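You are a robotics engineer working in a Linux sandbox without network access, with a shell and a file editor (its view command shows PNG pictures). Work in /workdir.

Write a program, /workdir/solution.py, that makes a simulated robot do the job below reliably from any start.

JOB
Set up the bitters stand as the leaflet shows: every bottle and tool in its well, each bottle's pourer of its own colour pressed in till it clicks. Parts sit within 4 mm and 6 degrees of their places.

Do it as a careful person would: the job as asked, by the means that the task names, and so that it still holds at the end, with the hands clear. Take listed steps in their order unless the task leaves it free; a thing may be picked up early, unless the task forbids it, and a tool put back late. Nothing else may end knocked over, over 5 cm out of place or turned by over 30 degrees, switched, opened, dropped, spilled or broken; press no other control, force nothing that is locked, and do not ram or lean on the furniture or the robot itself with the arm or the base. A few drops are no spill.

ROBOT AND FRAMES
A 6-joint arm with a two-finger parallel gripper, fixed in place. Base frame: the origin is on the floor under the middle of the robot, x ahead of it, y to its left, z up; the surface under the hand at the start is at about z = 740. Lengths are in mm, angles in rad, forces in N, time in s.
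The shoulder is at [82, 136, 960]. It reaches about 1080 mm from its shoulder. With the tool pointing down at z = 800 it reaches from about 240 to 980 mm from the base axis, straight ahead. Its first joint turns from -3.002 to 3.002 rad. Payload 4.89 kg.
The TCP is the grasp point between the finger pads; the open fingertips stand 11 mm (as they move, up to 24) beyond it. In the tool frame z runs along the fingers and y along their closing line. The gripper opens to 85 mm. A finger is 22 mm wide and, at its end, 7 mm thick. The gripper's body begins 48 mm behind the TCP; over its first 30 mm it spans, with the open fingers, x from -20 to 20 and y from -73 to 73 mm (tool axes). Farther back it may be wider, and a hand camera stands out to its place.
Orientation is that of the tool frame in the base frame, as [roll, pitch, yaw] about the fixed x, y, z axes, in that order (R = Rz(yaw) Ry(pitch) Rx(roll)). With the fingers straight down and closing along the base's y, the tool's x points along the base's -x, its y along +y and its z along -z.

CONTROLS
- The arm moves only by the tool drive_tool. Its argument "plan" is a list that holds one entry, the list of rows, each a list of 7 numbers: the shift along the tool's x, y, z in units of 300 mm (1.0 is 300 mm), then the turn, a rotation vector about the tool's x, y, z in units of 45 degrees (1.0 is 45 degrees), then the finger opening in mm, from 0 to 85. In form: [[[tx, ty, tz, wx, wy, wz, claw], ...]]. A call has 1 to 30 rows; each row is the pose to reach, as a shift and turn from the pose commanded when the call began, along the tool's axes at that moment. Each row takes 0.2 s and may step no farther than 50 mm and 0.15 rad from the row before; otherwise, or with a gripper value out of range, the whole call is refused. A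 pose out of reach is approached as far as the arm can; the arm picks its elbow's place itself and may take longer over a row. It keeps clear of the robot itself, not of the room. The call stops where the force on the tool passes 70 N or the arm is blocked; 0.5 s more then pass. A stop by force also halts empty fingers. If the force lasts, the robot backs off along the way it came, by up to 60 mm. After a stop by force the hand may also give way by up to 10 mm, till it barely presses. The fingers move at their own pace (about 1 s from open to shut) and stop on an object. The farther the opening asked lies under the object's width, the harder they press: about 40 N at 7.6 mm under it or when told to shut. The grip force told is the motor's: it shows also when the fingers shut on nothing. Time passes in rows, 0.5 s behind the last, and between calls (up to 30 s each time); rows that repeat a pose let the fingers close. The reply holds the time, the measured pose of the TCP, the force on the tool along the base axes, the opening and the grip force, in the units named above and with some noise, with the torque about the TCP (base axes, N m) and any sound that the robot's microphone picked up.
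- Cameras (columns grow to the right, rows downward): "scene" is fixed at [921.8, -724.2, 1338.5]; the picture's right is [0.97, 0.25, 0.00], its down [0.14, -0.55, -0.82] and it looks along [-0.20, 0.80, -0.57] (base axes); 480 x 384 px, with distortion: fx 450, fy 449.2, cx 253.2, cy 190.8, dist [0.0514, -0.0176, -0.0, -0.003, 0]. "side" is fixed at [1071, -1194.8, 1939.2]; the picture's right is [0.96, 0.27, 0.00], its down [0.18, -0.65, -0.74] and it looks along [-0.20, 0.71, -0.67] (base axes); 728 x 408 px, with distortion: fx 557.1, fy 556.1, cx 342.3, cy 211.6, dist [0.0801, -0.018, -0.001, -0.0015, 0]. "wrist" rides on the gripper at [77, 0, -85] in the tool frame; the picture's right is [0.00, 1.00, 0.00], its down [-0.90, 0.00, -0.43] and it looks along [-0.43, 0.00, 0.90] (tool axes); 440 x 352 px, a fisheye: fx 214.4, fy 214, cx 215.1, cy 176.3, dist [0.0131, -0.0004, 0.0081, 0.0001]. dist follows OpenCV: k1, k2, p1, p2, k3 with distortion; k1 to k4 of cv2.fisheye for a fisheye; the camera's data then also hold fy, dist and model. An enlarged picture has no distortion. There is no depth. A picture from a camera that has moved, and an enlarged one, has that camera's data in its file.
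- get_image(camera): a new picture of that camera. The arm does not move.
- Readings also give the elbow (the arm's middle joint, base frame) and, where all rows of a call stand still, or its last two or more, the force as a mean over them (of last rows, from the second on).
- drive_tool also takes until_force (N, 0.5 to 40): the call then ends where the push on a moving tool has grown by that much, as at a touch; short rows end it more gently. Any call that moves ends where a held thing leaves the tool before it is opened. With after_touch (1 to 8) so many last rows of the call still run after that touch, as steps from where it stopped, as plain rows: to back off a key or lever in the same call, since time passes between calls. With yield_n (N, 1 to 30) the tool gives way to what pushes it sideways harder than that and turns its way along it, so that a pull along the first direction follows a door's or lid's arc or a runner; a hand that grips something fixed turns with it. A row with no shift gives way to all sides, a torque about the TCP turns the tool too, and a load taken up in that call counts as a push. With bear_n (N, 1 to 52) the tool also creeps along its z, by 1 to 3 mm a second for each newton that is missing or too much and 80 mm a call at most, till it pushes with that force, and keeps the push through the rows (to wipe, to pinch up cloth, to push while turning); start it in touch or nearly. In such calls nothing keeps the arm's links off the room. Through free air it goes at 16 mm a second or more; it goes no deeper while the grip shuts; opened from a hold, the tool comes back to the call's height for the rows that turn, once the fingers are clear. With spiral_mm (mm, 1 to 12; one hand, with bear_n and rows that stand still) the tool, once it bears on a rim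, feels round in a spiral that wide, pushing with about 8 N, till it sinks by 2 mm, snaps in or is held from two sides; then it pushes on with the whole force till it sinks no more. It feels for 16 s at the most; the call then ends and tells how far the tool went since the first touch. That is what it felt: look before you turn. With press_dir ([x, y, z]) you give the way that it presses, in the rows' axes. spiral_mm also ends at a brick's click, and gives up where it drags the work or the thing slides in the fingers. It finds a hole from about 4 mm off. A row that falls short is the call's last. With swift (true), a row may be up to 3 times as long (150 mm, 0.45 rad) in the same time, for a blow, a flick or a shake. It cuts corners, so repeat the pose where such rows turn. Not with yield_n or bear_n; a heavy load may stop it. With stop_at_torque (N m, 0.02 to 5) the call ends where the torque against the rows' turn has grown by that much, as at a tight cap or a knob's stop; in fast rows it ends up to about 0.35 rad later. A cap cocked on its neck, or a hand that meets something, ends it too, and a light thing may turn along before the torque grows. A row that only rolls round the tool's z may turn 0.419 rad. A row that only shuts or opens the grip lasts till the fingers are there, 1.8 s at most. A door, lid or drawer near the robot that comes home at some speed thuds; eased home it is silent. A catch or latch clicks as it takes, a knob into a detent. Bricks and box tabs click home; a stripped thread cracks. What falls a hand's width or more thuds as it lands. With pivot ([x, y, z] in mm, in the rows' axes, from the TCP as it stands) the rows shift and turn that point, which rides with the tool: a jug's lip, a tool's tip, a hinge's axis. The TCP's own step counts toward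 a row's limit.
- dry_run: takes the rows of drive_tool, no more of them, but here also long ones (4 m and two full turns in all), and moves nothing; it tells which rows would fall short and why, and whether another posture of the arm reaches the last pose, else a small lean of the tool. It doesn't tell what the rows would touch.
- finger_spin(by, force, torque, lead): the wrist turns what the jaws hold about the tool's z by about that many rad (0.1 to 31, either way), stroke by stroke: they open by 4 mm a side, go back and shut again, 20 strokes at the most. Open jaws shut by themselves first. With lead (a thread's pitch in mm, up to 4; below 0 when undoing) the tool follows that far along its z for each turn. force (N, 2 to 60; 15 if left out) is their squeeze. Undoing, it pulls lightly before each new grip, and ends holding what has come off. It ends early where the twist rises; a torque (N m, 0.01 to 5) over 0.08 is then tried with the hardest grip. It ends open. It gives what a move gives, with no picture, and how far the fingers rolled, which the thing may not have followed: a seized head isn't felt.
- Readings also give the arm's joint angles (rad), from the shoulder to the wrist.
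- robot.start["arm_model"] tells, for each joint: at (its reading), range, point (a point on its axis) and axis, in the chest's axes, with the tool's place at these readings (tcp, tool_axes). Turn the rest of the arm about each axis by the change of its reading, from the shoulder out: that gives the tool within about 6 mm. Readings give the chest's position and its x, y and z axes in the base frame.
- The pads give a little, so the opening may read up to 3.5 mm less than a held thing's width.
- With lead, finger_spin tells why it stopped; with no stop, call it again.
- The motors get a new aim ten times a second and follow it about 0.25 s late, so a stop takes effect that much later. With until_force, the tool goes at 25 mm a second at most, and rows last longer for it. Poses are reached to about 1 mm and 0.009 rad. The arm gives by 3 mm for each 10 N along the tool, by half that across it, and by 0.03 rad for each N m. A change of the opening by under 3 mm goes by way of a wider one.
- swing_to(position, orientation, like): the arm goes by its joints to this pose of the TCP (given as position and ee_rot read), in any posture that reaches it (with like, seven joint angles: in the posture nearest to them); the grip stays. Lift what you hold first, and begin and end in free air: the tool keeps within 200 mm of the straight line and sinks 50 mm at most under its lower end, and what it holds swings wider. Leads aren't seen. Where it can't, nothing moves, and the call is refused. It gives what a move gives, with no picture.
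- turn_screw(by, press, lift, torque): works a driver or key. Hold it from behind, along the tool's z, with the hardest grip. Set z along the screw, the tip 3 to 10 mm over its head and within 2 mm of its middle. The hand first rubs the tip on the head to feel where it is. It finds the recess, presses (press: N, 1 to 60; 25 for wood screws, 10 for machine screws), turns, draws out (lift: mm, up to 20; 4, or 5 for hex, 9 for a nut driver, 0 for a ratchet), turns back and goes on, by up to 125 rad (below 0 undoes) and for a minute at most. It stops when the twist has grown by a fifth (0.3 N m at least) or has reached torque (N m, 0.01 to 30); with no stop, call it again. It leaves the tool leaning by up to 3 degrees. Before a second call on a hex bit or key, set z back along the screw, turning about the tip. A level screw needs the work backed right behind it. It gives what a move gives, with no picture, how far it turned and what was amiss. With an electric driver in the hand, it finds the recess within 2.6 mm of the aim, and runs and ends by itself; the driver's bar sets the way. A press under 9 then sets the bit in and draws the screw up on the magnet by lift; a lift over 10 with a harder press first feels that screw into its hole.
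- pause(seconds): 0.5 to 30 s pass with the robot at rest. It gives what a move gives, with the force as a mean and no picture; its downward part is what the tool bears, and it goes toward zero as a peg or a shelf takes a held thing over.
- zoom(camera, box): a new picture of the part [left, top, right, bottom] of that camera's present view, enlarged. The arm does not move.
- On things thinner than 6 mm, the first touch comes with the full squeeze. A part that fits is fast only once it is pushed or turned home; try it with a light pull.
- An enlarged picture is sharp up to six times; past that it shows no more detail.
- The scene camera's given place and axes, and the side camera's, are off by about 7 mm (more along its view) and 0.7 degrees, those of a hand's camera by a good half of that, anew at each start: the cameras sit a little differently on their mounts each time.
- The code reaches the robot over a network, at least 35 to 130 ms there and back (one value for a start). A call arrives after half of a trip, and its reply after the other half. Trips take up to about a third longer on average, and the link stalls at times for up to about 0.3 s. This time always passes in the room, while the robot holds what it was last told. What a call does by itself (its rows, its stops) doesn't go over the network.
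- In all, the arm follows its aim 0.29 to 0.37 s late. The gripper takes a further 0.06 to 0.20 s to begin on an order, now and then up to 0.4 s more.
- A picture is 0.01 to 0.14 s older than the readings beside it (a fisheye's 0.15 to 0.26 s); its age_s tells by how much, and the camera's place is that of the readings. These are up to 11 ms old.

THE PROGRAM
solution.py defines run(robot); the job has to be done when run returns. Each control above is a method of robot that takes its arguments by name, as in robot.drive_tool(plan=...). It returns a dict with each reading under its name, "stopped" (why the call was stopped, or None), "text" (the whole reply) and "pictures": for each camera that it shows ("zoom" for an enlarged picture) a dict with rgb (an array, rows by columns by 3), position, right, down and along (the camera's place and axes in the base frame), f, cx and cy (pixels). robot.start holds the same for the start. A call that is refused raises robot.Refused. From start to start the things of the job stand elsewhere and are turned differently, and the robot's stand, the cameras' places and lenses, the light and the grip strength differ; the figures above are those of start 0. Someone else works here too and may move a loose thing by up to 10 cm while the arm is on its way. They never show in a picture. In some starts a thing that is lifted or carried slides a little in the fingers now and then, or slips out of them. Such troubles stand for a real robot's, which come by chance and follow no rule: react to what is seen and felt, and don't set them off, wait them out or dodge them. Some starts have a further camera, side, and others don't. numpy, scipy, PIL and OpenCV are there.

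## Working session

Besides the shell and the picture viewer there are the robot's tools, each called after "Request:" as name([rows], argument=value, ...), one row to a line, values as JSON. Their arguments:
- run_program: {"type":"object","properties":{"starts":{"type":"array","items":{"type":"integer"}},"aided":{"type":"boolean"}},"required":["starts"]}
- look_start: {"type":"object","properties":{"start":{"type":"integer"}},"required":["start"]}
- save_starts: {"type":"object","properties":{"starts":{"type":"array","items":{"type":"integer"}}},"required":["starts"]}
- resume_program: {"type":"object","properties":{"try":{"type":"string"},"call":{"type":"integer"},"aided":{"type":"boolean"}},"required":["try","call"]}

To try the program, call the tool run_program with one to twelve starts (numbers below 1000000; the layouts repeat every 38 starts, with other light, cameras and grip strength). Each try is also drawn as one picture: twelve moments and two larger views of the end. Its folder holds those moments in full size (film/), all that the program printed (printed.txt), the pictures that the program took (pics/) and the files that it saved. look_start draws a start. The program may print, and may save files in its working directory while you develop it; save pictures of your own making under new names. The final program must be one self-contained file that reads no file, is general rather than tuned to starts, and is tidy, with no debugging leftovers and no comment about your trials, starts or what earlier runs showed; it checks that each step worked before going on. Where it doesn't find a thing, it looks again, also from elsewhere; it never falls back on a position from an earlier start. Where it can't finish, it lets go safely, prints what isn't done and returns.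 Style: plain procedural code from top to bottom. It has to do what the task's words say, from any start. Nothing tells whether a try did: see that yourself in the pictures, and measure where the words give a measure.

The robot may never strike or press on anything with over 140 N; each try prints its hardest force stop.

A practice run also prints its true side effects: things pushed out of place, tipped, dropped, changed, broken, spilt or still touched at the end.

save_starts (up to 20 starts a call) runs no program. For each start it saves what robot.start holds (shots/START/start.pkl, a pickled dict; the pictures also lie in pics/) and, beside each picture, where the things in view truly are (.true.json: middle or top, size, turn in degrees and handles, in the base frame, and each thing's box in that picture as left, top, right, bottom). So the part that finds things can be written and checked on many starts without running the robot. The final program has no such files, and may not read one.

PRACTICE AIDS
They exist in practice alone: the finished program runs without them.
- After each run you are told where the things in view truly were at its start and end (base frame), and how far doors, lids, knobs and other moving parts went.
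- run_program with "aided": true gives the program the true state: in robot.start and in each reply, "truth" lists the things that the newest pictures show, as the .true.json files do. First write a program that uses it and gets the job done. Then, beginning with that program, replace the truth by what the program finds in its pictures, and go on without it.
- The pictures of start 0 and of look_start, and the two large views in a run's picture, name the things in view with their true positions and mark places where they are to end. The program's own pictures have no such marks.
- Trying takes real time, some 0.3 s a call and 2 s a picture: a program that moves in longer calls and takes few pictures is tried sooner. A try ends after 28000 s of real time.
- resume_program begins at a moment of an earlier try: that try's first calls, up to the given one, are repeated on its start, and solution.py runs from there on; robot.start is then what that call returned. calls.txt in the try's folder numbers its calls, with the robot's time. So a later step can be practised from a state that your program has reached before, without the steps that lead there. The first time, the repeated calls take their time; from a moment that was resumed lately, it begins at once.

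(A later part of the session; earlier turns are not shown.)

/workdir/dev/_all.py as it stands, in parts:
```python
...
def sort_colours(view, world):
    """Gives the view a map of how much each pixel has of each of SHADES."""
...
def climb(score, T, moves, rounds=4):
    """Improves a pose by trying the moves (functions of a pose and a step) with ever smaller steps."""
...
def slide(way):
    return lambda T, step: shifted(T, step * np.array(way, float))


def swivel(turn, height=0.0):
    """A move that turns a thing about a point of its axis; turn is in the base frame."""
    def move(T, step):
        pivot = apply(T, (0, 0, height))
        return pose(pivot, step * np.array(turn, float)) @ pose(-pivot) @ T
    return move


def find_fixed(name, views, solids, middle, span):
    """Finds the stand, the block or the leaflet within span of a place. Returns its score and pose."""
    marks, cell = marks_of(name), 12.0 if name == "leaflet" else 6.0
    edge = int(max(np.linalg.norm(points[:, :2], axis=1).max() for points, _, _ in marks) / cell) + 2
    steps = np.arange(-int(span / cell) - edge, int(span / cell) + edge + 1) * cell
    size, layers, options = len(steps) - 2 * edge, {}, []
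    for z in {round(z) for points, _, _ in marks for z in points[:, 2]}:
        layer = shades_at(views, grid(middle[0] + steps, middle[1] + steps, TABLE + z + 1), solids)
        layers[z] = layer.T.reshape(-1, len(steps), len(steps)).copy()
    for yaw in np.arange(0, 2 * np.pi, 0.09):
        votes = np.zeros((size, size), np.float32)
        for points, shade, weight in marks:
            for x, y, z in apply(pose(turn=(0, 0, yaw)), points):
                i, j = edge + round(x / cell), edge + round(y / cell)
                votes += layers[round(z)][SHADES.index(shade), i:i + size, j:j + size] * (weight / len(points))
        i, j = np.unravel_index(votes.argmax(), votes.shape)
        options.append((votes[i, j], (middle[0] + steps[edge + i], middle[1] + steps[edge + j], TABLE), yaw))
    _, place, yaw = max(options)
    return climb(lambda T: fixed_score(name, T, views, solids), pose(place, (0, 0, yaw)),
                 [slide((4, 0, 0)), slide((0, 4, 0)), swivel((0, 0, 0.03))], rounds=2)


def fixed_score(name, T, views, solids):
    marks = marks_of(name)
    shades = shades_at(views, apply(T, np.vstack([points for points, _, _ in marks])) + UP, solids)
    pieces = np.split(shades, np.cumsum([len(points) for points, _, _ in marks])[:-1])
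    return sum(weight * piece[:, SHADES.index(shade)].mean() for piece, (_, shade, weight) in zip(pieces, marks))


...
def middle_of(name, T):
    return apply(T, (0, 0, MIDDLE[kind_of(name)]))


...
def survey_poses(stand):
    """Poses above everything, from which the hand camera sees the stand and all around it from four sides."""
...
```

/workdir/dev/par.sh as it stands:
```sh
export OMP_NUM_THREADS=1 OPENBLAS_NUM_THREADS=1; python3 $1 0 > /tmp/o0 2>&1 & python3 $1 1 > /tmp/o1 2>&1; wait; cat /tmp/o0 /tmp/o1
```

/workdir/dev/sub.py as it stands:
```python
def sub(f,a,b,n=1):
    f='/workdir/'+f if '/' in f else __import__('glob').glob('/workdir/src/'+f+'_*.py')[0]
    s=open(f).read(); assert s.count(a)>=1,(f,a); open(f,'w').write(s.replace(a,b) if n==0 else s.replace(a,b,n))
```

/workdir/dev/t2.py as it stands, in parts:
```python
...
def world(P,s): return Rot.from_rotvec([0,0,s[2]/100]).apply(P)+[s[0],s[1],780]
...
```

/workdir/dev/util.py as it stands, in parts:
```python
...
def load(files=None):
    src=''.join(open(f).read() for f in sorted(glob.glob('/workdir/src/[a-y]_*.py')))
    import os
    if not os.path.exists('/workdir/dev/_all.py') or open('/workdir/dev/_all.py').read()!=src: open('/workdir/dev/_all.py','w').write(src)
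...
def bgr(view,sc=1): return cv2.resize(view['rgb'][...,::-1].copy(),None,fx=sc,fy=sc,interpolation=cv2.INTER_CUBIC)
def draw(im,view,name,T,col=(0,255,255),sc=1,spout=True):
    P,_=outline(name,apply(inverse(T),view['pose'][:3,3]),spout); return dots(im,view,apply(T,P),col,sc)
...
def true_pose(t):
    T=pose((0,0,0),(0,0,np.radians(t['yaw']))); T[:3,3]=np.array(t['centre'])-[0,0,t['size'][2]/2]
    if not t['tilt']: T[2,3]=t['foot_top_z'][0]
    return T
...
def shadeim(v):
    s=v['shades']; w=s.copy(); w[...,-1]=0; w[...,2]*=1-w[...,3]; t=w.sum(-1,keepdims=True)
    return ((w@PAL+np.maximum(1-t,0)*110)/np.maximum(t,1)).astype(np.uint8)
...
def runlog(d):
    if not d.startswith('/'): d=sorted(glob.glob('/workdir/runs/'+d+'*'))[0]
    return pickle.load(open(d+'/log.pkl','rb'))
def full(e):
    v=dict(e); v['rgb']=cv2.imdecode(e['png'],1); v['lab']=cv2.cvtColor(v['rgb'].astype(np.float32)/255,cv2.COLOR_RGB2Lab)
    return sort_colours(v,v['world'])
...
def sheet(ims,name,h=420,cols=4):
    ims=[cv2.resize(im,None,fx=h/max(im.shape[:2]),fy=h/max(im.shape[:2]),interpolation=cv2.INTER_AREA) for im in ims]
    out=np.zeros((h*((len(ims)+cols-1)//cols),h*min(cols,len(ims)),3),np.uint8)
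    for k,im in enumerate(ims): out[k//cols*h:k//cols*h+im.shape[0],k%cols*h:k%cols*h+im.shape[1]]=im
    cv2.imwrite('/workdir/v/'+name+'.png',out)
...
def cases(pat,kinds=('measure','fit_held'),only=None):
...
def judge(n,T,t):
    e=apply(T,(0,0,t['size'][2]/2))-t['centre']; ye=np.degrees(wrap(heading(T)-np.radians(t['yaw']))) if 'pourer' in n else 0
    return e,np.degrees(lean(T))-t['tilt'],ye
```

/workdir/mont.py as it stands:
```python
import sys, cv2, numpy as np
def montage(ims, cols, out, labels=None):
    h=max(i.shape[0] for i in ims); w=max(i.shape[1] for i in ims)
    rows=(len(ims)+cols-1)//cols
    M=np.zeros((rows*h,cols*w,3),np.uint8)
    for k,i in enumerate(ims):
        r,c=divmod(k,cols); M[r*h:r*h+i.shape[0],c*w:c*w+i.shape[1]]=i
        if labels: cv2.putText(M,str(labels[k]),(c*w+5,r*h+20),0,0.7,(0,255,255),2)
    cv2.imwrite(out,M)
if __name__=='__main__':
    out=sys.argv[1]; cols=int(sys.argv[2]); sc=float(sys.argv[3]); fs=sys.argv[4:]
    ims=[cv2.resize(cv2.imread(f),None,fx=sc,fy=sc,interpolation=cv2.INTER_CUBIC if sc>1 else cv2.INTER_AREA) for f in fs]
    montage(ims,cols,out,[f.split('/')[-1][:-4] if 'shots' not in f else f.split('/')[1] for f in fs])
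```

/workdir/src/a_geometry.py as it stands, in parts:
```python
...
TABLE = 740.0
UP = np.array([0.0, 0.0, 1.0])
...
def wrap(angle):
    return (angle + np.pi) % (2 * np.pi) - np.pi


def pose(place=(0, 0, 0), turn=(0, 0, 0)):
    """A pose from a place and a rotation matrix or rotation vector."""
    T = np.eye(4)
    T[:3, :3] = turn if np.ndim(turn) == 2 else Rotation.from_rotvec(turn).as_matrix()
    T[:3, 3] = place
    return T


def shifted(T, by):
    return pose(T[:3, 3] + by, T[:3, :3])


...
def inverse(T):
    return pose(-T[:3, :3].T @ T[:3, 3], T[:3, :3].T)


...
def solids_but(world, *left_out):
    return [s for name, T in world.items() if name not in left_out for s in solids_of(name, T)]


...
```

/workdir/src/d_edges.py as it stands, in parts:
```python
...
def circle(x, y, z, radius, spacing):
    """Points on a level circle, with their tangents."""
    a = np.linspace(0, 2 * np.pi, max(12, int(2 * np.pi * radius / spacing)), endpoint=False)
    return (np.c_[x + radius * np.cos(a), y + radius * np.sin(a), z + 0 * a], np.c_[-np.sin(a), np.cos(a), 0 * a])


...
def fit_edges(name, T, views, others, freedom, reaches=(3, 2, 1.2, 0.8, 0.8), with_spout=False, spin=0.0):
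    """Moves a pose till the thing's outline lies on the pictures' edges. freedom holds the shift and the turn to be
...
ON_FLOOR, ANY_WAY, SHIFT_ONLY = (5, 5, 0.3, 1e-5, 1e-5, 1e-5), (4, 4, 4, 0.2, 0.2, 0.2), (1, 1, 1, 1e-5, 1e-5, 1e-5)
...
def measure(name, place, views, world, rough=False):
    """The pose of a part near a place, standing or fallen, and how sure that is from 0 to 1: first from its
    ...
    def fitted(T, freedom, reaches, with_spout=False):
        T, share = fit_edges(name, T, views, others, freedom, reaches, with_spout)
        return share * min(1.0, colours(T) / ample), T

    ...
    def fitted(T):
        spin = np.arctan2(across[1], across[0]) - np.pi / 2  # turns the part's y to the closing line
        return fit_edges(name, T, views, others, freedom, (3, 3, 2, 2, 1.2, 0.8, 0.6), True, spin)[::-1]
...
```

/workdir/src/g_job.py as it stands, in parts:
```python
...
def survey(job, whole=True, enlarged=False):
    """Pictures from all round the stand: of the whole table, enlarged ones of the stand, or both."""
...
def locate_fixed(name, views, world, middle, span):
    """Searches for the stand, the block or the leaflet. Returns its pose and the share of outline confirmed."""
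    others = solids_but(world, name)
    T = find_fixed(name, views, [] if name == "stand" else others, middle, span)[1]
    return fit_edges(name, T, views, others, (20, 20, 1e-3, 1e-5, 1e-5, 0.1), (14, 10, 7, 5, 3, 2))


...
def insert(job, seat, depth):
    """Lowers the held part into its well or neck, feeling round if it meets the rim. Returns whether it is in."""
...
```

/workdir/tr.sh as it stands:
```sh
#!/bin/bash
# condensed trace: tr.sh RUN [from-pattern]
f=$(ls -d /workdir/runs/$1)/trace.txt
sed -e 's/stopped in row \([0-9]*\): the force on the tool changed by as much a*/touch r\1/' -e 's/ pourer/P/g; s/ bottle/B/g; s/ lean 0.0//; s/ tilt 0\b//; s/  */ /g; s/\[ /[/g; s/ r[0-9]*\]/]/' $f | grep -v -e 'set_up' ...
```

```bash
cd /workdir/dev && cat > t16.py <<'E'
from util import *
ims=[]
for tag in ('122:238','202:200','281:246','39:279'):
  for c in cases('014_start'+tag.split(':')[0],('measure',),'pourer'):
    if c['tag']!=tag: continue
    t=c['truth']
    n=c['name']; v=c['views'][-1]; W=c['world']
    q,T=measure(n,middle_of(n,W[n]),[v],W); print(q,judge(n,T,t),(W[n][:3,3]-true_pose(t)[:3,3]).round(1))
    ims.append(draw(bgr(v),v,n,W[n],(255,255,255))); ims.append(draw(bgr(v),v,n,T))
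sheet(ims,'a',h=400)
E
python3 t16.py; cd ..; ./tr.sh 014_start438 0 40
```

```text
0.6639344262295082 (array([-3.41, -0.44, -0.46]), np.float64(0.0), np.float64(-16.250000014311382)) [-1.4  1.   0.1]
0.5 (array([-1.02, -2.91, -0.46]), np.float64(8.537736462515939e-07), np.float64(19.749999991354354)) [ 1.  -0.8  0.1]
0.5737704918032787 (array([-2.48, -2.02, -0.47]), np.float64(0.0), np.float64(-17.250000022517128)) [-2.  -0.5  0. ]
0.6147540983606558 (array([-2.15, -1.82, -0.47]), np.float64(8.537736462515939e-07), np.float64(-17.750000002657153)) [-0.4  0.8  0. ]
[18 26s] calibrate stand [758.1 86.3 740. ] yaw -46 err [0.1 0.3 0. ] {'wrist': 1.0, 'scene': 1.0}
[18 26s] locate_fixed leaflet [1085.7 504.1 740. ] yaw 46 err [92.7 364.1 -0.5] 0.31
[18 26s] locate_fixed block [955. -70.5 740. ] yaw -45 err [0. 0.5 0.5] 0.80
[18 26s] search_parts 
 0.84 orangeB [585.6 25. 739.9] yaw 0 err [0.6 -0. 0.4]
 0.93 greenB [461. 149.4 739.9] yaw -0 err [0. 0.4 0.4]
 0.88 purpleB [758.3 325.4 739.9] yaw -0 err [0.3 0.4 0.4]
 0.91 blueB [554.3 296.8 740. ] yaw 0 err [0.3 0.8 0.5]
 0.97 thimble [908.8 -184.9 740. ] yaw -0 err [0.8 0.1 0.5]
 0.88 muddler [751.9 -170.5 740.1] yaw 0 err [0.9 -0.5 0.6]
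 0.71 mister [698. -50.5 740.2] yaw 0 err [1. 0.5 0.2]
 0.98 orangeP [905.7 -70.6 749. ] yaw -0 err [0.7 0.4 0.5] yaw -45.0
 0.98 greenP [640.1 -24.3 740.1] yaw 0 err [0.1 -0.3 0.6] yaw -19.0
 0.97 purpleP [841.9 -130.9 740.1] yaw -0 err [0.9 0.1 0.6] yaw 149.0
 0.98 blueP [808.1 -210.2 740. ] yaw 0 err [0.1 -0.2 0.5] yaw 148.0
[18 26s] fetch > orangeB
[23 63s] measure 1v 0.91 orangeB [585.5 25. 740. ] yaw -0 err [0.5 0. 0.5]
[23 63s] grip > orangeB cost 0.0 w25 open 43
[32 77s] grip True w25.6 tcp err [0.5 0.2 -0. ]
[34 79s] fit_held 1v 0.89 orangeB [585.5 25.5 792.1] lean 0.5 yaw 0 err [1.1 0.3 0.6] change [-0.3 0.1 1.1]
[36 84s] fit_held 1v 0.90 orangeB [705. 197.1 803.5] lean 0.4 yaw 14 err [0.6 0.9 1. ] tilt 1 change [0. -0.1 0.6]
```

View /workdir/v/a.png

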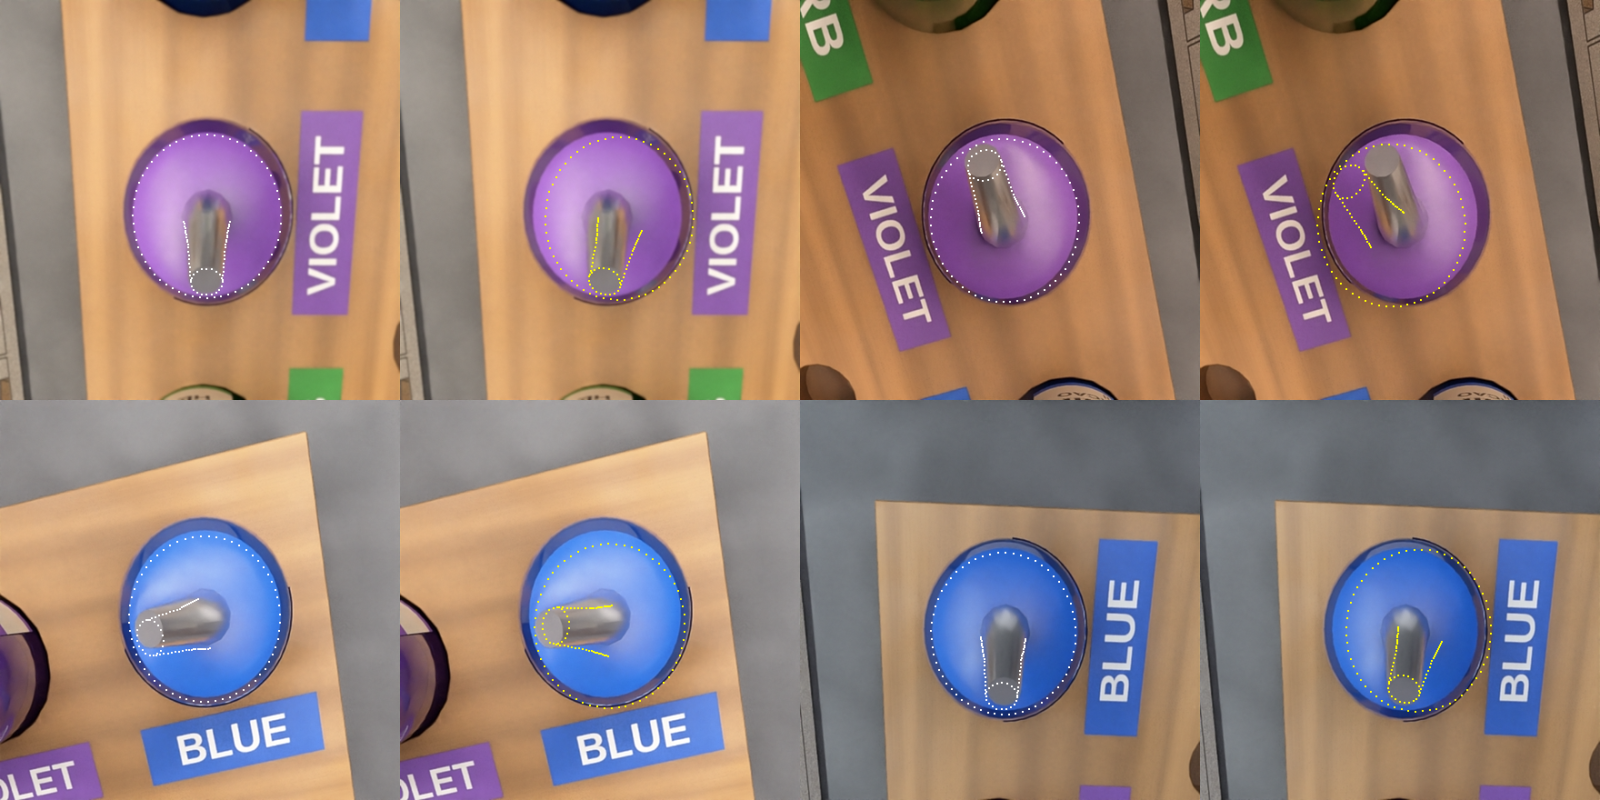

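```bash
cd /workdir/dev && python3 - <<'E'
from sub import sub
sub('d',"""        options += [fitted(shifted(starts[0], way), ON_FLOOR, (3, 2, 1.2, 0.8)) for way in circle(0, 0, 0, 5, 3)[0][::2]]
""","""        for way in circle(0, 0, 0, 1, 1)[0][::2]:
            options += [fitted(shifted(starts[0], 5 * way), ON_FLOOR, (3, 2, 1.2, 0.8)),
                        fitted(shifted(upright, 1.3 * way), ON_FLOOR, (1.2, 1.2, 0.8))]
""")
E
python3 t16.py; cat > t19.py <<'E'
from util import *
L=runlog('014_start438'); e0=[e for e in L if e['call']>18][0]
V=[full(e) for e in L if e['call']<=18]
ims=[]
W={'stand':e0['world']['stand']}
Tt=true_pose(e0['truth'].get('leaflet') or L[-1]['truth']['leaflet']); print(Tt)
for v in V:
    if 'model' in v: sort_colours(v,W); ims+= [draw(bgr(v),v,'leaflet',Tt),shadeim(v)]
sheet(ims,'a',h=400)
E
python3 t19.py
```

```text
0.9590163934426229 (array([-1.36,  0.75, -0.34]), np.float64(0.0), np.float64(0.2500000081464791)) [-1.4  1.   0.1]
0.9754098360655737 (array([ 0.32, -0.36, -0.36]), np.float64(0.0), np.float64(-0.2500000058602964)) [ 1.  -0.8  0.1]
0.9344262295081968 (array([-1.15, -0.15, -0.36]), np.float64(0.0), np.float64(-0.24999998763765185)) [-2.  -0.5  0. ]
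0.9590163934426229 (array([-0.15, -0.04, -0.42]), np.float64(0.0), np.float64(0.2500000308106283)) [-0.4  0.8  0. ]
[[  0.71   0.71   0.   993.  ]
 [ -0.71   0.71  -0.   140.  ]
 [ -0.     0.     1.   740.  ]
 [  0.     0.     0.     1.  ]]
```

View /workdir/v/a.png

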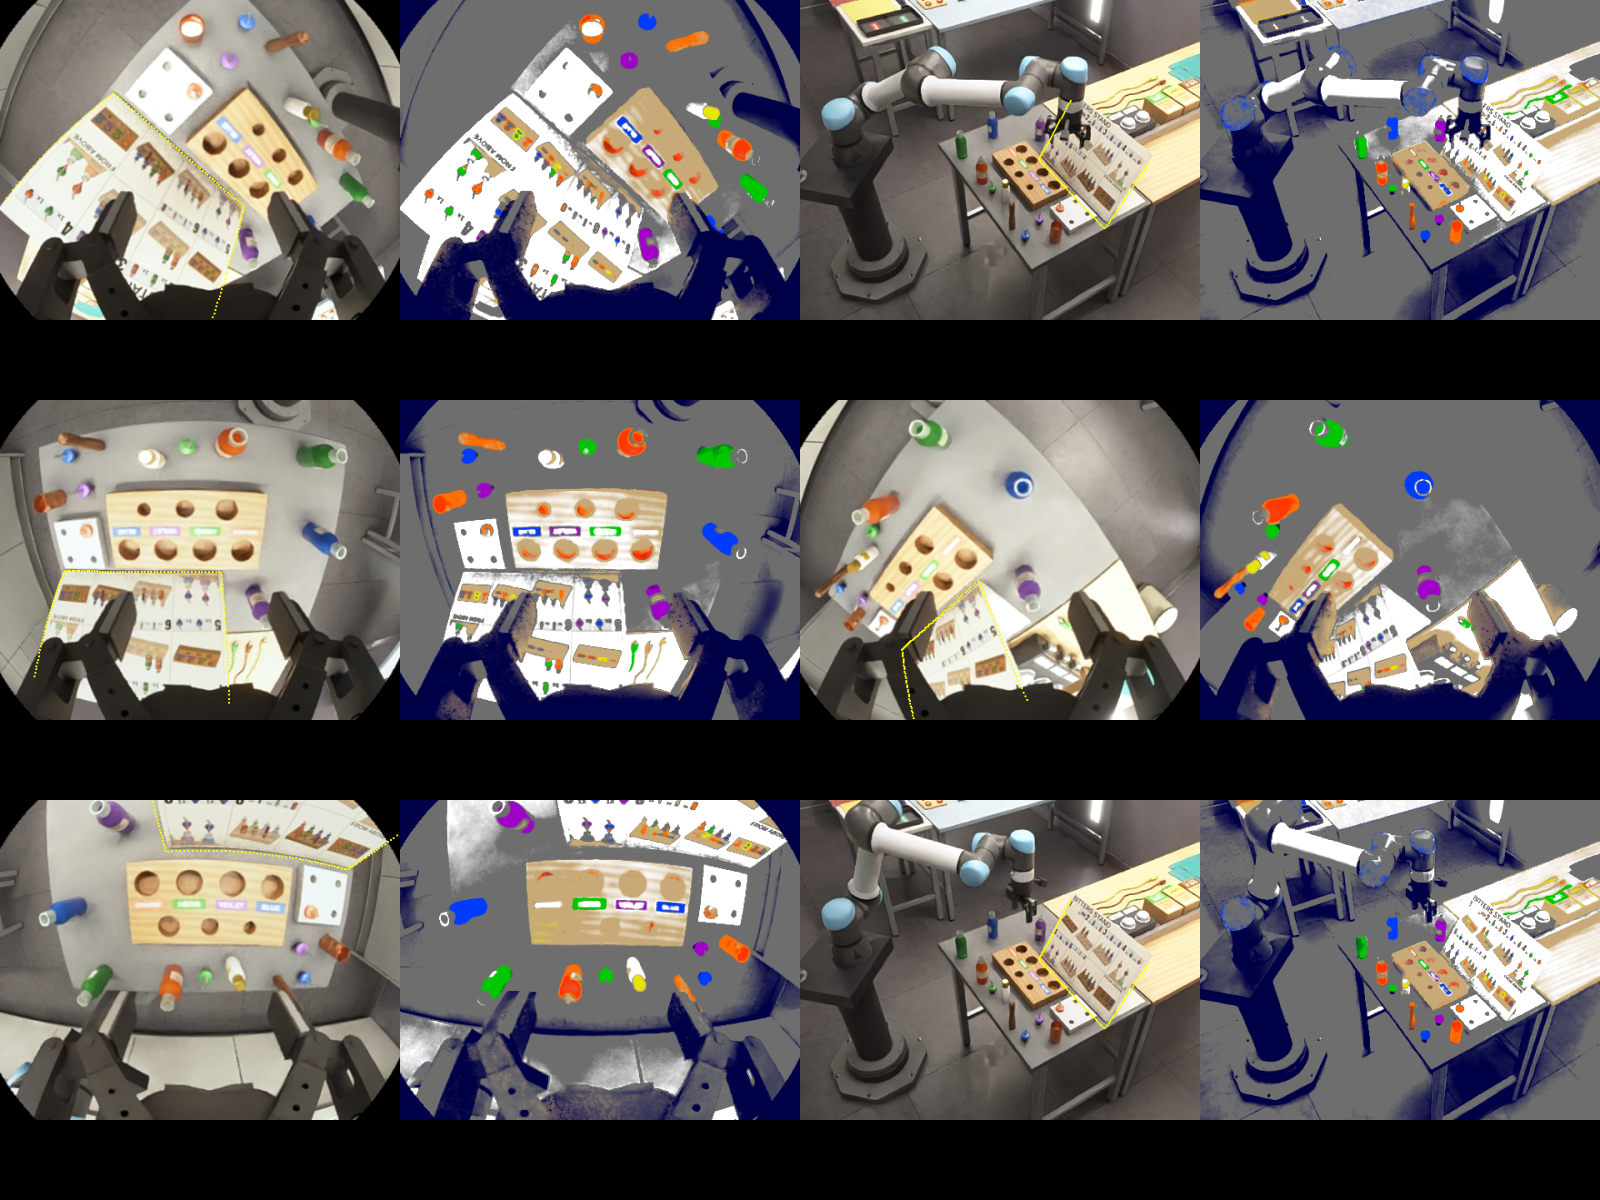

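```bash
cd /workdir && grep -h "locate_fixed" runs/01[234]*/trace.txt | awk '{print $5,$NF}' | sort | tr '\n' ' '; grep -n "find_fixed" src/*.py
```

```text
block 0.00 block 0.00 block 0.00 block 0.00 block 0.00 block 0.00 block 0.00 block 0.00 block 0.00 block 0.00 block 0.00 block 0.00 block 0.00 block 0.00 block 0.00 block 0.00 block 0.00 block 0.00 block 0.00 block 0.00 block 0.00 block 0.00 block 0.00 block 0.00 block 0.21 block 0.37 block 0.48 block 0.70 block 0.72 block 0.73 block 0.80 block 0.80 block 0.82 block 0.82 block 0.83 block 0.83 block 0.86 block 0.87 block 0.89 block 0.89 block 0.90 block 0.91 block 0.91 block 0.91 block 0.92 block 0.93 block 0.93 block 0.93 block 0.94 block 0.94 block 0.95 leaflet 0.00 leaflet 0.00 leaflet 0.00 leaflet 0.00 leaflet 0.00 leaflet 0.00 leaflet 0.00 leaflet 0.00 leaflet 0.00 leaflet 0.00 leaflet 0.00 leaflet 0.21 leaflet 0.22 leaflet 0.27 leaflet 0.28 leaflet 0.31 leaflet 0.33 leaflet 0.34 leaflet 0.42 leaflet 0.54 leaflet 0.56 leaflet 0.59 leaflet 0.62 leaflet 0.62 leaflet 0.63 leaflet 0.64 leaflet 0.66 leaflet 0.69 leaflet 0.69 leaflet 0.72 leaflet 0.73 leaflet 0.73 leaflet 0.74 leaflet 0.74 leaflet 0.75 leaflet 0.75 leaflet 0.75 leaflet 0.76 leaflet 0.76 leaflet 0.77 leaflet 0.77 leaflet 0.78 leaflet 0.78 leaflet 0.78 leaflet 0.79 leaflet 0.79 leaflet 0.80 leaflet 0.80 leaflet 0.80 leaflet 0.82 leaflet 0.83 leaflet 0.84 leaflet 0.88 leaflet 1.00 src/c_colours.py:116:def find_fixed(name, views, solids, middle, span):
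src/g_job.py:30:    T = find_fixed(name, views, [] if name == "stand" else others, middle, span)[1]
src/g_job.py:40:        guesses = [find_fixed("stand", [view], [], (650, 0), 450) for view in views]
src/g_job.py:46:        stand = find_fixed("stand", by_hand, [], world["stand"][:3, 3], 60)[1]
src/g_job.py:48:            seen = find_fixed("stand", by_scene, [], stand[:3, 3], 70)[1]
```

```bash
cd /workdir/dev && python3 - <<'E'
from sub import sub
sub('c','''def find_fixed(name, views, solids, middle, span):
    """Finds the stand, the block or the leaflet within span of a place. Returns its score and pose."""''','''def find_fixed(name, views, solids, middle, span):
    """Yields places of the stand, the block or the leaflet near middle as (score, pose), the likeliest first."""''')
sub('c','''        i, j = np.unravel_index(votes.argmax(), votes.shape)
        options.append((votes[i, j], (middle[0] + steps[edge + i], middle[1] + steps[edge + j], TABLE), yaw))
    _, place, yaw = max(options)
    return climb(lambda T: fixed_score(name, T, views, solids), pose(place, (0, 0, yaw)),
                 [slide((4, 0, 0)), slide((0, 4, 0)), swivel((0, 0, 0.03))], rounds=2)
''','''        peaks = np.argwhere(votes == ndimage.maximum_filter(votes, 15))
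        for i, j in peaks[np.argsort(-votes[tuple(peaks.T)])[:4]]:
            options.append((votes[i, j], (middle[0] + steps[edge + i], middle[1] + steps[edge + j], TABLE), yaw))
    options.sort(reverse=True)
    while options:
        _, place, yaw = options[0]
        yield climb(lambda T: fixed_score(name, T, views, solids), pose(place, (0, 0, yaw)),
                    [slide((4, 0, 0)), slide((0, 4, 0)), swivel((0, 0, 0.03))], rounds=2)
        options = [(vote, other, turn) for vote, other, turn in options
                   if np.linalg.norm(np.subtract(other, place)) > 60 or name != "block" and abs(wrap(turn - yaw)) > 0.4]
''')
sub('g','''    others = solids_but(world, name)
    T = find_fixed(name, views, [] if name == "stand" else others, middle, span)[1]
    return fit_edges(name, T, views, others, (20, 20, 1e-3, 1e-5, 1e-5, 0.1), (14, 10, 7, 5, 3, 2))
''','''    others, fits = solids_but(world, name), []
    guesses = find_fixed(name, views, [] if name == "stand" else others, middle, span)
    for _, T in itertools.islice(guesses, 1 if name == "stand" else 12):
        fits.append(fit_edges(name, T, views, others, (20, 20, 1e-3, 1e-5, 1e-5, 0.1), (14, 10, 7, 5, 3, 2)))
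        if fits[-1][1] > 0.6:
            break
    return max(fits, key=lambda fit: fit[1])
''')
sub('g','[find_fixed("stand", [view], [], (650, 0), 450) for view in views]','[next(find_fixed("stand", [view], [], (650, 0), 450)) for view in views]')
sub('g','find_fixed("stand", by_hand, [], world["stand"][:3, 3], 60)[1]','next(find_fixed("stand", by_hand, [], world["stand"][:3, 3], 60))[1]')
sub('g','find_fixed("stand", by_scene, [], stand[:3, 3], 70)[1]','next(find_fixed("stand", by_scene, [], stand[:3, 3], 70))[1]')
E
cat >> util.py <<'E'
def first_survey(d):
    L=runlog(d); c0=int(re.search(r'\[(\d+) [^\n]*locate_fixed leaflet',open(d+'/trace.txt').read())[1]); later=[e for e in L if e['call']>c0]
    M={c:inverse(e['given'])@e['pose'] for c in('wrist','scene') for e in [e for e in later if e['camera']==c][:1]}
    W={'stand':later[0]['world']['stand']}
    V=[sort_colours(dict(full(e),pose=e['given']@M[e['camera']]),W) for e in L if e['call']<=c0 and e['camera'] in M]
    T=dict(L[-1]['truth']); T.update([e for e in L if e['call']<=c0][-1]['truth'])
    return V,W,T
E
cat > t20.py <<'E'
from util import *
for d in sorted(glob.glob('/workdir/runs/01[34]*'))[int(sys.argv[1])::2]:
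    V,W,T=first_survey(d); o=[]; t0=time.time()
    for n in ('leaflet','block'):
        others=solids_but(W,n); s=''
        for sc,G in itertools.islice(find_fixed(n,V,others,W['stand'][:3,3],450),8):
            F,sh=fit_edges(n,G,V,others,(20, 20, 1e-3, 1e-5, 1e-5, 0.1), (14, 10, 7, 5, 3, 2))
            s+=f" {'*' if np.linalg.norm(F[:2,3]-T[n]['centre'][:2])<12 else ''}{sc:.1f}/{sh:.2f}"
        W[n]=true_pose(T[n]); o.append(s+' |')
    print(d.split('start')[1],round(time.time()-t0),*o)
E
bash par.sh t20.py
```

```text
0 15  *0.7/0.69 0.3/0.26 0.3/0.22 0.3/0.30 0.3/0.34 0.3/0.30 0.3/0.26 0.2/0.28 |  *0.9/0.92 0.3/0.42 0.3/0.23 0.3/0.40 0.2/0.22 0.3/0.39 0.2/0.56 0.2/0.49 |
13 14  *0.6/0.72 0.3/0.29 0.3/0.29 0.4/0.23 0.3/0.25 0.3/0.29 0.3/0.23 0.3/0.24 |  *0.8/0.82 0.4/0.50 0.3/0.30 0.3/0.29 0.3/0.47 0.3/0.23 0.2/0.39 0.3/0.36 |
23 17  *0.7/0.77 0.4/0.54 0.4/0.32 0.3/0.25 0.3/0.21 0.3/0.32 0.3/0.27 0.3/0.21 |  *0.9/0.83 0.3/0.36 0.3/0.47 0.3/0.35 0.2/0.33 0.2/0.27 0.2/0.21 0.3/0.52 |
4 16  *0.7/0.79 0.3/0.30 0.3/0.23 0.3/0.26 0.3/0.41 0.3/0.28 0.2/0.32 0.2/0.21 |  *0.9/0.91 0.3/0.81 0.3/0.43 0.3/0.30 0.3/0.58 0.3/0.35 0.2/0.37 0.2/0.47 |
122 14  *0.6/0.76 0.4/0.35 0.4/0.33 0.3/0.30 0.3/0.42 0.3/0.24 0.3/0.23 0.3/0.28 |  *0.9/0.82 0.3/0.44 0.3/0.36 0.3/0.37 0.3/0.26 0.3/0.42 0.4/0.54 0.2/0.30 |
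202 14  *0.6/0.76 0.3/0.32 0.3/0.24 0.3/0.28 0.3/0.30 0.3/0.22 0.3/0.30 0.3/0.28 |  *0.9/0.90 0.3/0.37 0.3/0.33 0.2/0.40 0.2/0.46 0.2/0.49 0.2/0.37 0.2/0.12 |
281 13  *0.6/0.74 0.5/0.22 0.4/0.28 0.3/0.30 0.4/0.30 0.3/0.26 0.3/0.25 0.3/0.20 |  *0.9/0.89 0.3/0.57 0.3/0.30 0.2/0.38 0.2/0.57 0.2/0.59 0.3/0.31 0.2/0.33 |
360 11  *0.7/0.75 0.3/0.31 0.3/0.22 0.3/0.19 0.3/0.26 0.3/0.24 0.3/0.24 0.2/0.27 |  *0.9/0.83 0.4/0.27 0.3/0.44 0.3/0.64 0.3/0.21 0.3/0.39 0.2/0.53 0.3/0.33 |
399 15  *0.5/0.79 0.3/0.22 0.3/0.25 0.2/0.24 0.3/0.30 0.3/0.25 0.3/0.26 0.2/0.21 |  *0.9/0.86 0.2/0.32 0.2/0.35 0.2/0.36 0.2/0.18 0.1/0.26 0.1/0.23 0.2/0.30 |
477 18  *0.6/0.75 0.3/0.29 0.3/0.34 0.2/0.18 0.3/0.19 0.3/0.23 0.3/0.20 0.3/0.24 |  *0.8/0.70 0.3/0.37 0.2/0.28 0.2/0.27 0.2/0.16 0.2/0.20 0.1/0.21 0.1/0.33 |
10 16  *0.7/0.84 0.3/0.31 0.4/0.32 0.3/0.28 0.2/0.26 0.3/0.30 0.4/0.16 0.2/0.28 |  *0.9/0.94 0.3/0.20 0.2/0.22 0.2/0.25 0.2/0.21 0.3/0.30 0.2/0.31 0.2/0.78 |
2 16  *0.6/0.66 0.4/0.35 0.3/0.28 0.3/0.25 0.3/0.28 0.3/0.34 0.3/0.31 0.3/0.31 |  *0.9/0.80 0.3/0.43 0.3/0.33 0.3/0.44 0.3/0.38 0.3/0.41 0.3/0.33 0.2/0.49 |
37 15  *0.5/0.78 0.3/0.36 0.2/0.22 0.2/0.27 0.3/0.24 0.2/0.30 0.3/0.24 0.2/0.26 |  *0.9/0.89 0.3/0.52 0.3/0.20 0.3/0.40 0.3/0.24 0.2/0.46 0.2/0.45 0.2/0.32 |
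6 15  *0.5/0.82 0.3/0.24 0.3/0.25 0.3/0.30 0.3/0.25 0.3/0.37 0.3/0.26 0.3/0.27 |  *0.9/0.91 0.3/0.32 0.3/0.55 0.3/0.35 0.3/0.20 0.3/0.37 0.3/0.35 0.2/0.32 |
163 13  *0.6/0.75 0.3/0.28 0.3/0.30 0.3/0.19 0.3/0.23 0.3/0.33 0.3/0.39 0.3/0.31 |  *0.9/0.94 0.3/0.36 0.3/0.58 0.2/0.27 0.2/0.32 0.2/0.54 0.2/0.46 0.2/0.45 |
242 12  *0.7/0.73 0.4/0.29 0.4/0.33 0.3/0.40 0.3/0.40 0.3/0.36 0.3/0.25 0.3/0.30 |  *0.8/0.73 0.3/0.56 0.3/0.50 0.3/0.45 0.3/0.33 0.2/0.52 0.2/0.52 0.2/0.42 |
320 14  *0.7/0.80 0.4/0.40 0.2/0.24 0.3/0.21 0.4/0.33 0.3/0.30 0.3/0.32 0.3/0.28 |  *0.9/0.91 0.3/0.50 0.3/0.54 0.3/0.53 0.3/0.39 0.2/0.20 0.2/0.32 0.3/0.44 |
39 15  *0.6/0.83 0.3/0.38 0.4/0.34 0.3/0.33 0.3/0.30 0.4/0.40 0.3/0.31 0.2/0.27 |  *0.9/0.95 0.3/0.33 0.2/0.23 0.2/0.43 0.2/0.58 0.2/0.41 0.2/0.36 0.2/0.34 |
438 14  0.4/0.31 *0.4/0.74 0.3/0.28 0.3/0.35 0.3/0.49 0.3/0.36 0.3/0.23 0.3/0.30 |  *0.9/0.80 0.3/0.38 0.3/0.50 0.3/0.29 0.3/0.46 0.2/0.55 0.2/0.36 0.2/0.44 |
81 16  *0.7/0.78 0.4/0.32 0.3/0.25 0.3/0.26 0.3/0.28 0.3/0.27 0.3/0.24 0.3/0.26 |  *0.9/0.93 0.4/0.43 0.3/0.18 0.3/0.47 0.3/0.43 0.3/0.36 0.2/0.57 0.2/0.24 |
```

```bash
cd /workdir/dev && python3 - <<'E'
from sub import sub
sub('g','''    others, fits = solids_but(world, name), []
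    guesses = find_fixed(name, views, [] if name == "stand" else others, middle, span)
    for _, T in itertools.islice(guesses, 1 if name == "stand" else 12):
        fits.append(fit_edges(name, T, views, others, (20, 20, 1e-3, 1e-5, 1e-5, 0.1), (14, 10, 7, 5, 3, 2)))
        if fits[-1][1] > 0.6:
            break
    return max(fits, key=lambda fit: fit[1])
''','''    others, best = solids_but(world, name), (-np.inf, None, 0)
    for score, T in itertools.islice(find_fixed(name, views, [] if name == "stand" else others, middle, span), 12):
        T, share = fit_edges(name, T, views, others, (20, 20, 1e-3, 1e-5, 1e-5, 0.1), (14, 10, 7, 5, 3, 2))
        best = (score * share, T, share) if score * share > best[0] else best
        if best[2] > 0.6:
            break
    return best[1:]
''')
sub('e','''def survey_poses(stand):
    """Poses above everything, from which the hand camera sees the stand and all around it from four sides."""
    along = stand[:3, 0]
    front = np.cross(UP, along) * -np.sign(np.cross(UP, along) @ stand[:3, 3])
    poses = []
''','''def survey_poses(stand, count):
    """Poses above everything, from which the hand camera sees the stand and all around it from four sides.
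    They differ with the count, so that a second search looks from elsewhere."""
    along = stand[:3, 0]
    front = np.cross(UP, along) * -np.sign(np.cross(UP, along) @ stand[:3, 3])
    poses, middle = [], stand[:3, 3] + (0, 60, -60)[count % 3] * along + (0, 40, 70)[count % 3] * front
''')
sub('e','place = (stand[:3, 3] + a * along','place = (middle + a * along')
sub('e','"presses": {}, ','"presses": {}, "surveys": 0, ')
sub('g','''    poses = survey_poses(job["world"]["stand"])
''','''    poses = survey_poses(job["world"]["stand"], 0 if enlarged else job["surveys"])
    job["surveys"] += 1
''')
sub('g','''        T, share = locate_fixed(name, views, world, world["stand"][:3, 3], 450)
        if share > (0.25 if name == "leaflet" else 0.5):
            world[name] = T
''','''        T, share = locate_fixed(name, views, world, world["stand"][:3, 3], 450)
        if share < 0.55:
            T, share = locate_fixed(name, views + survey(job), world, world["stand"][:3, 3], 450)
        if share > 0.45:
            world[name] = T
''')
E
ls ../runs/00[1-7]*/pics | head -40
```

```text
../runs/003_start2/pics:
000_scene.json
000_scene.png
000_side.json
000_side.png
000_wrist.json
000_wrist.png
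001_zoom.json
001_zoom.png
002_zoom.json
002_zoom.png
003_zoom.json
003_zoom.png
004_zoom.json
004_zoom.png
005_zoom.json
005_zoom.png
006_zoom.json
006_zoom.png
007_zoom.json
007_zoom.png
008_zoom.json
008_zoom.png
009_zoom.json
009_zoom.png

../runs/004_start2/pics:
000_scene.json
000_scene.png
000_side.json
000_side.png
000_wrist.json
000_wrist.png
001_zoom.json
001_zoom.png
002_zoom.json
002_zoom.png
003_zoom.json
003_zoom.png
004_zoom.json
```

```bash
cd /workdir && python3 - <<'E'
import sys; sys.path.insert(0,'dev')
from util import *
fs=sorted(glob.glob('runs/00[1-4]*/pics/*zoom.png')); print(len(fs),[ (f,cv2.imread(f).shape[:2]) for f in fs[:3]])
sheet([cv2.imread(f) for f in fs[:24]],'a',h=260,cols=6)
E
```

```text
18 [('runs/003_start2/pics/001_zoom.png', (384, 480)), ('runs/003_start2/pics/002_zoom.png', (384, 480)), ('runs/003_start2/pics/003_zoom.png', (384, 480))]
```

View /workdir/v/a.png

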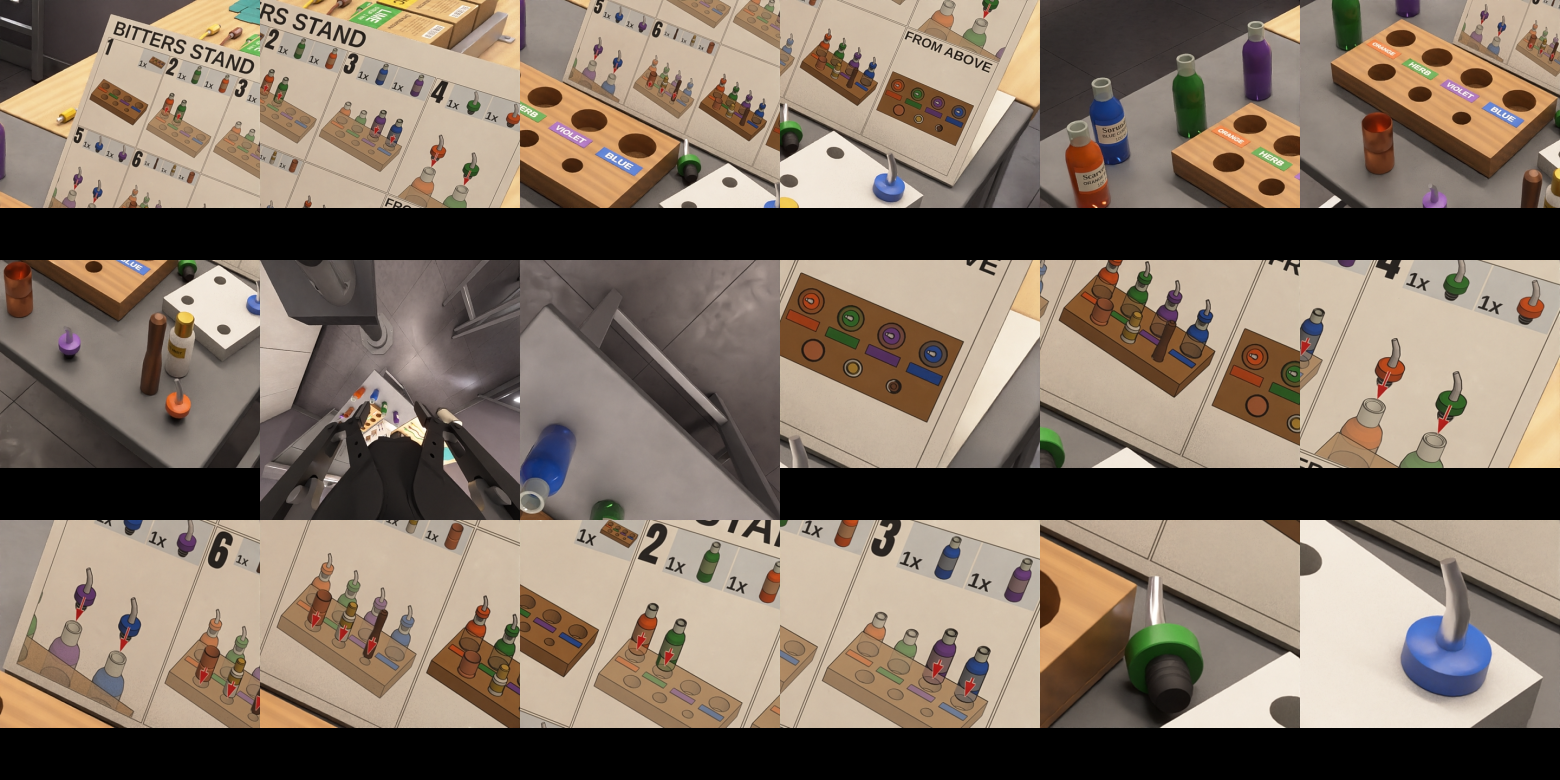

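```bash
cd /workdir && python3 - <<'E'
import sys; sys.path.insert(0,'dev')
from util import *
fs=sorted(glob.glob('runs/00[1-4]*/pics/*zoom.png'))
sheet([cv2.resize(cv2.imread(fs[k]),None,fx=2,fy=2,interpolation=cv2.INTER_CUBIC) for k in (14,15,10,13)],'a',h=800,cols=2)
E
```

```text
(no output)
```

View /workdir/v/a.png

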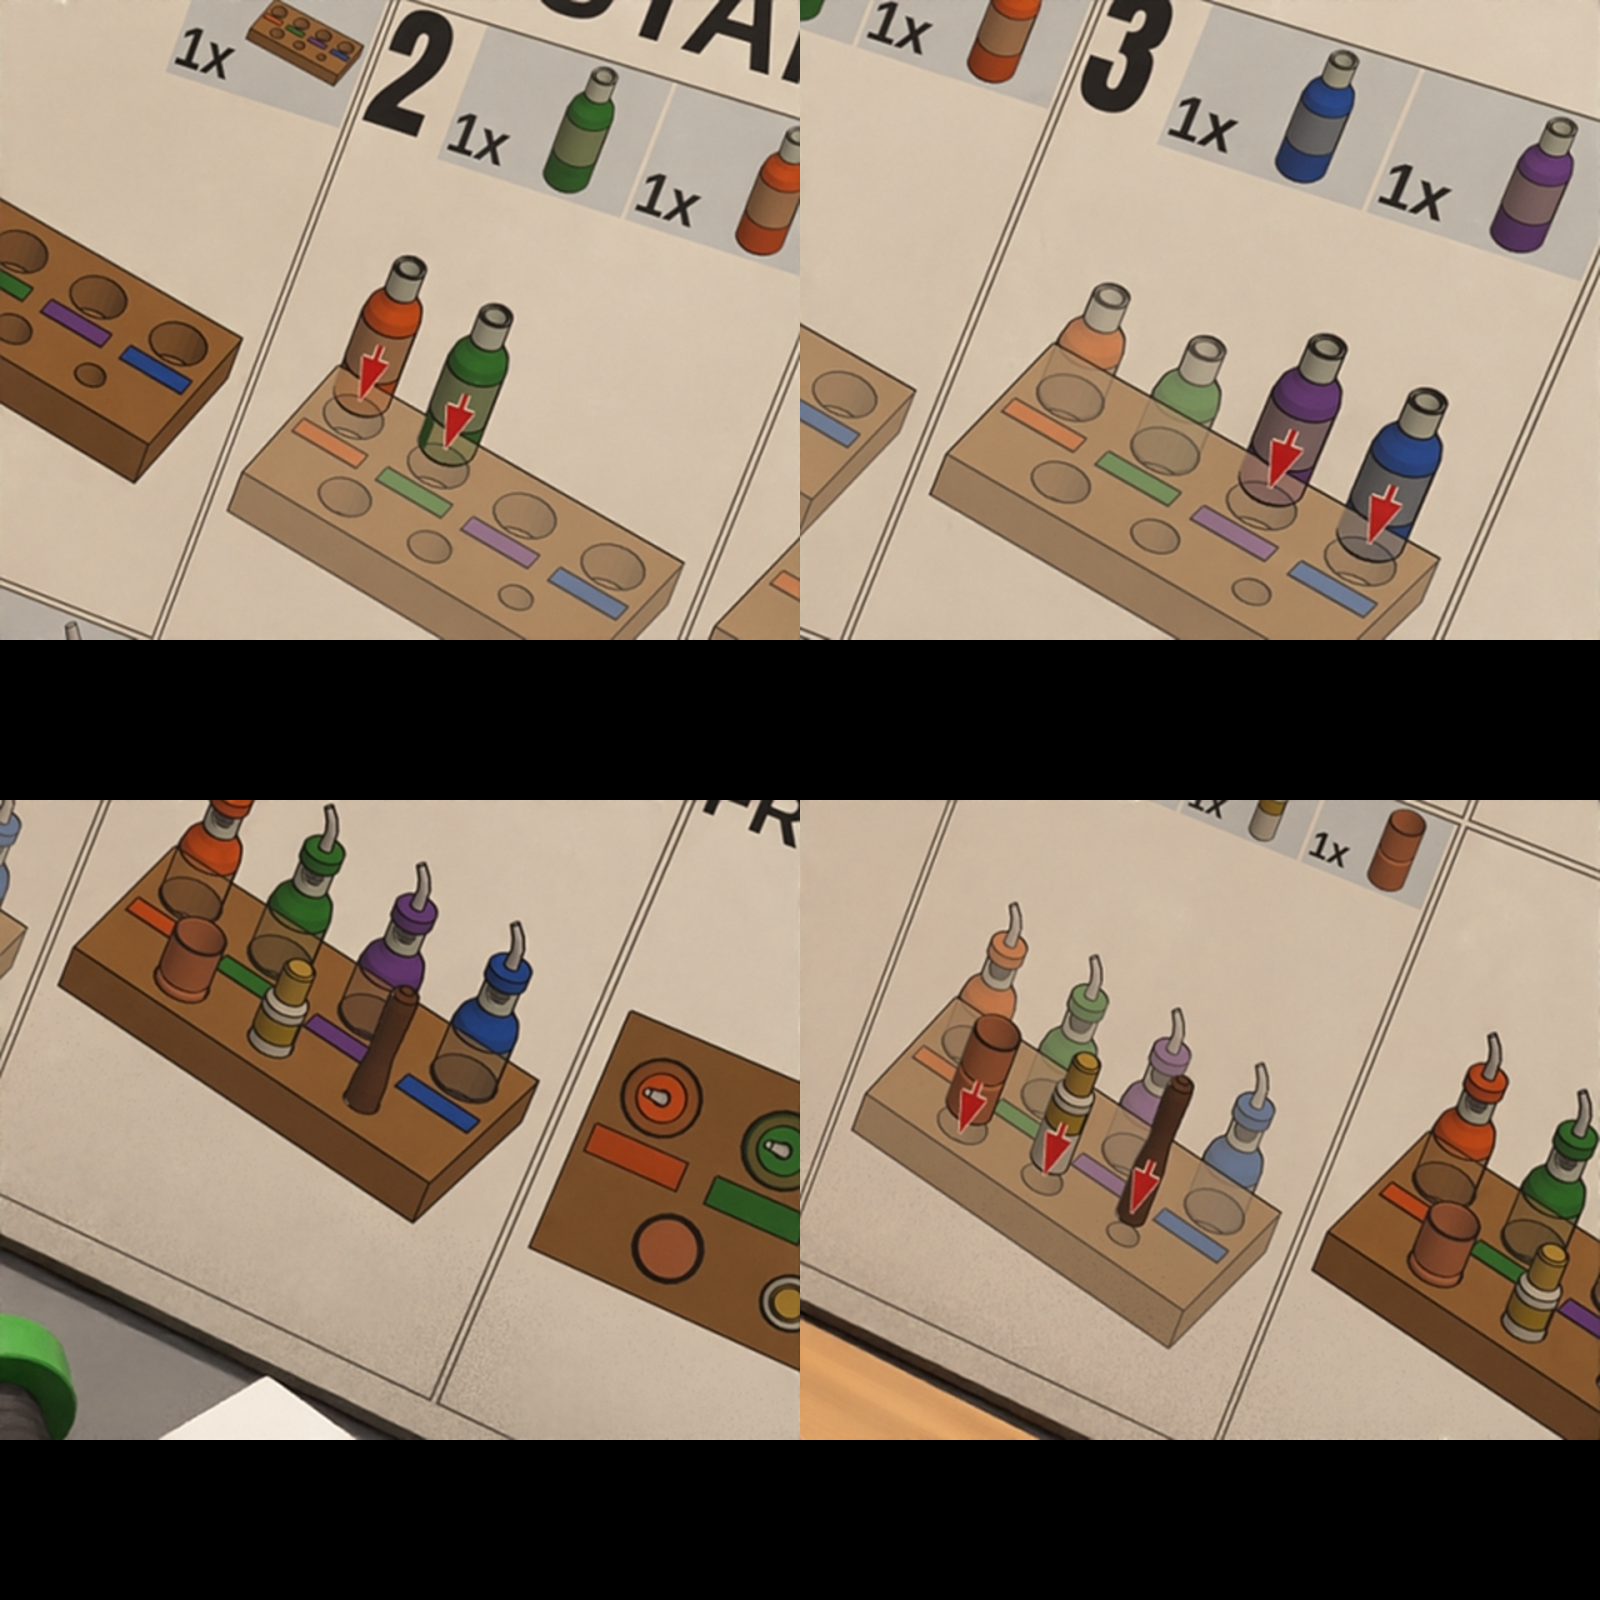

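```bash
cd /workdir && ls runs/014_start242 runs/014_start242/film; f=$(ls shots/0/pics/*scene*.true.json shots/0/*scene*.true.json 2>/dev/null | head -1); python3 -c "
import json,sys
J=json.load(open('$f')); L=J if isinstance(J,list) else J['things']
print([k for k in J] if isinstance(J,dict) else '')
for t in L[:3]: print(t)"
```

```text
runs/014_start242:
calls.txt
film
film.png
log.pkl
pics
printed.txt
solution.py
trace.txt

runs/014_start242/film:
00_0s.png
01_58s.png
02_90s.png
03_124s.png
04_166s.png
05_218s.png
06_313s.png
07_406s.png
08_482s.png
09_511s.png
10_574s.png
11_641s.png
['time_s', 'things']
{'name': 'bitters stand', 'centre': [784.0, 81.0, 760.0], 'size': [310.0, 160.0, 40.0], 'yaw': -43.0, 'tilt': 0, 'foot_top_z': [740.0, 780.0], 'box': [211, 142, 348, 246]}
{'name': 'small orange bottle', 'centre': [557.0, 107.0, 802.0], 'size': [46.0, 46.0, 125.0], 'yaw': 179.0, 'tilt': 0, 'foot_top_z': [740.0, 865.0], 'box': [169, 126, 191, 179]}
{'name': 'small green bottle', 'centre': [545.0, 211.0, 802.0], 'size': [46.0, 46.0, 125.0], 'yaw': -42.0, 'tilt': 0, 'foot_top_z': [740.0, 865.0], 'box': [181, 106, 201, 156]}
```

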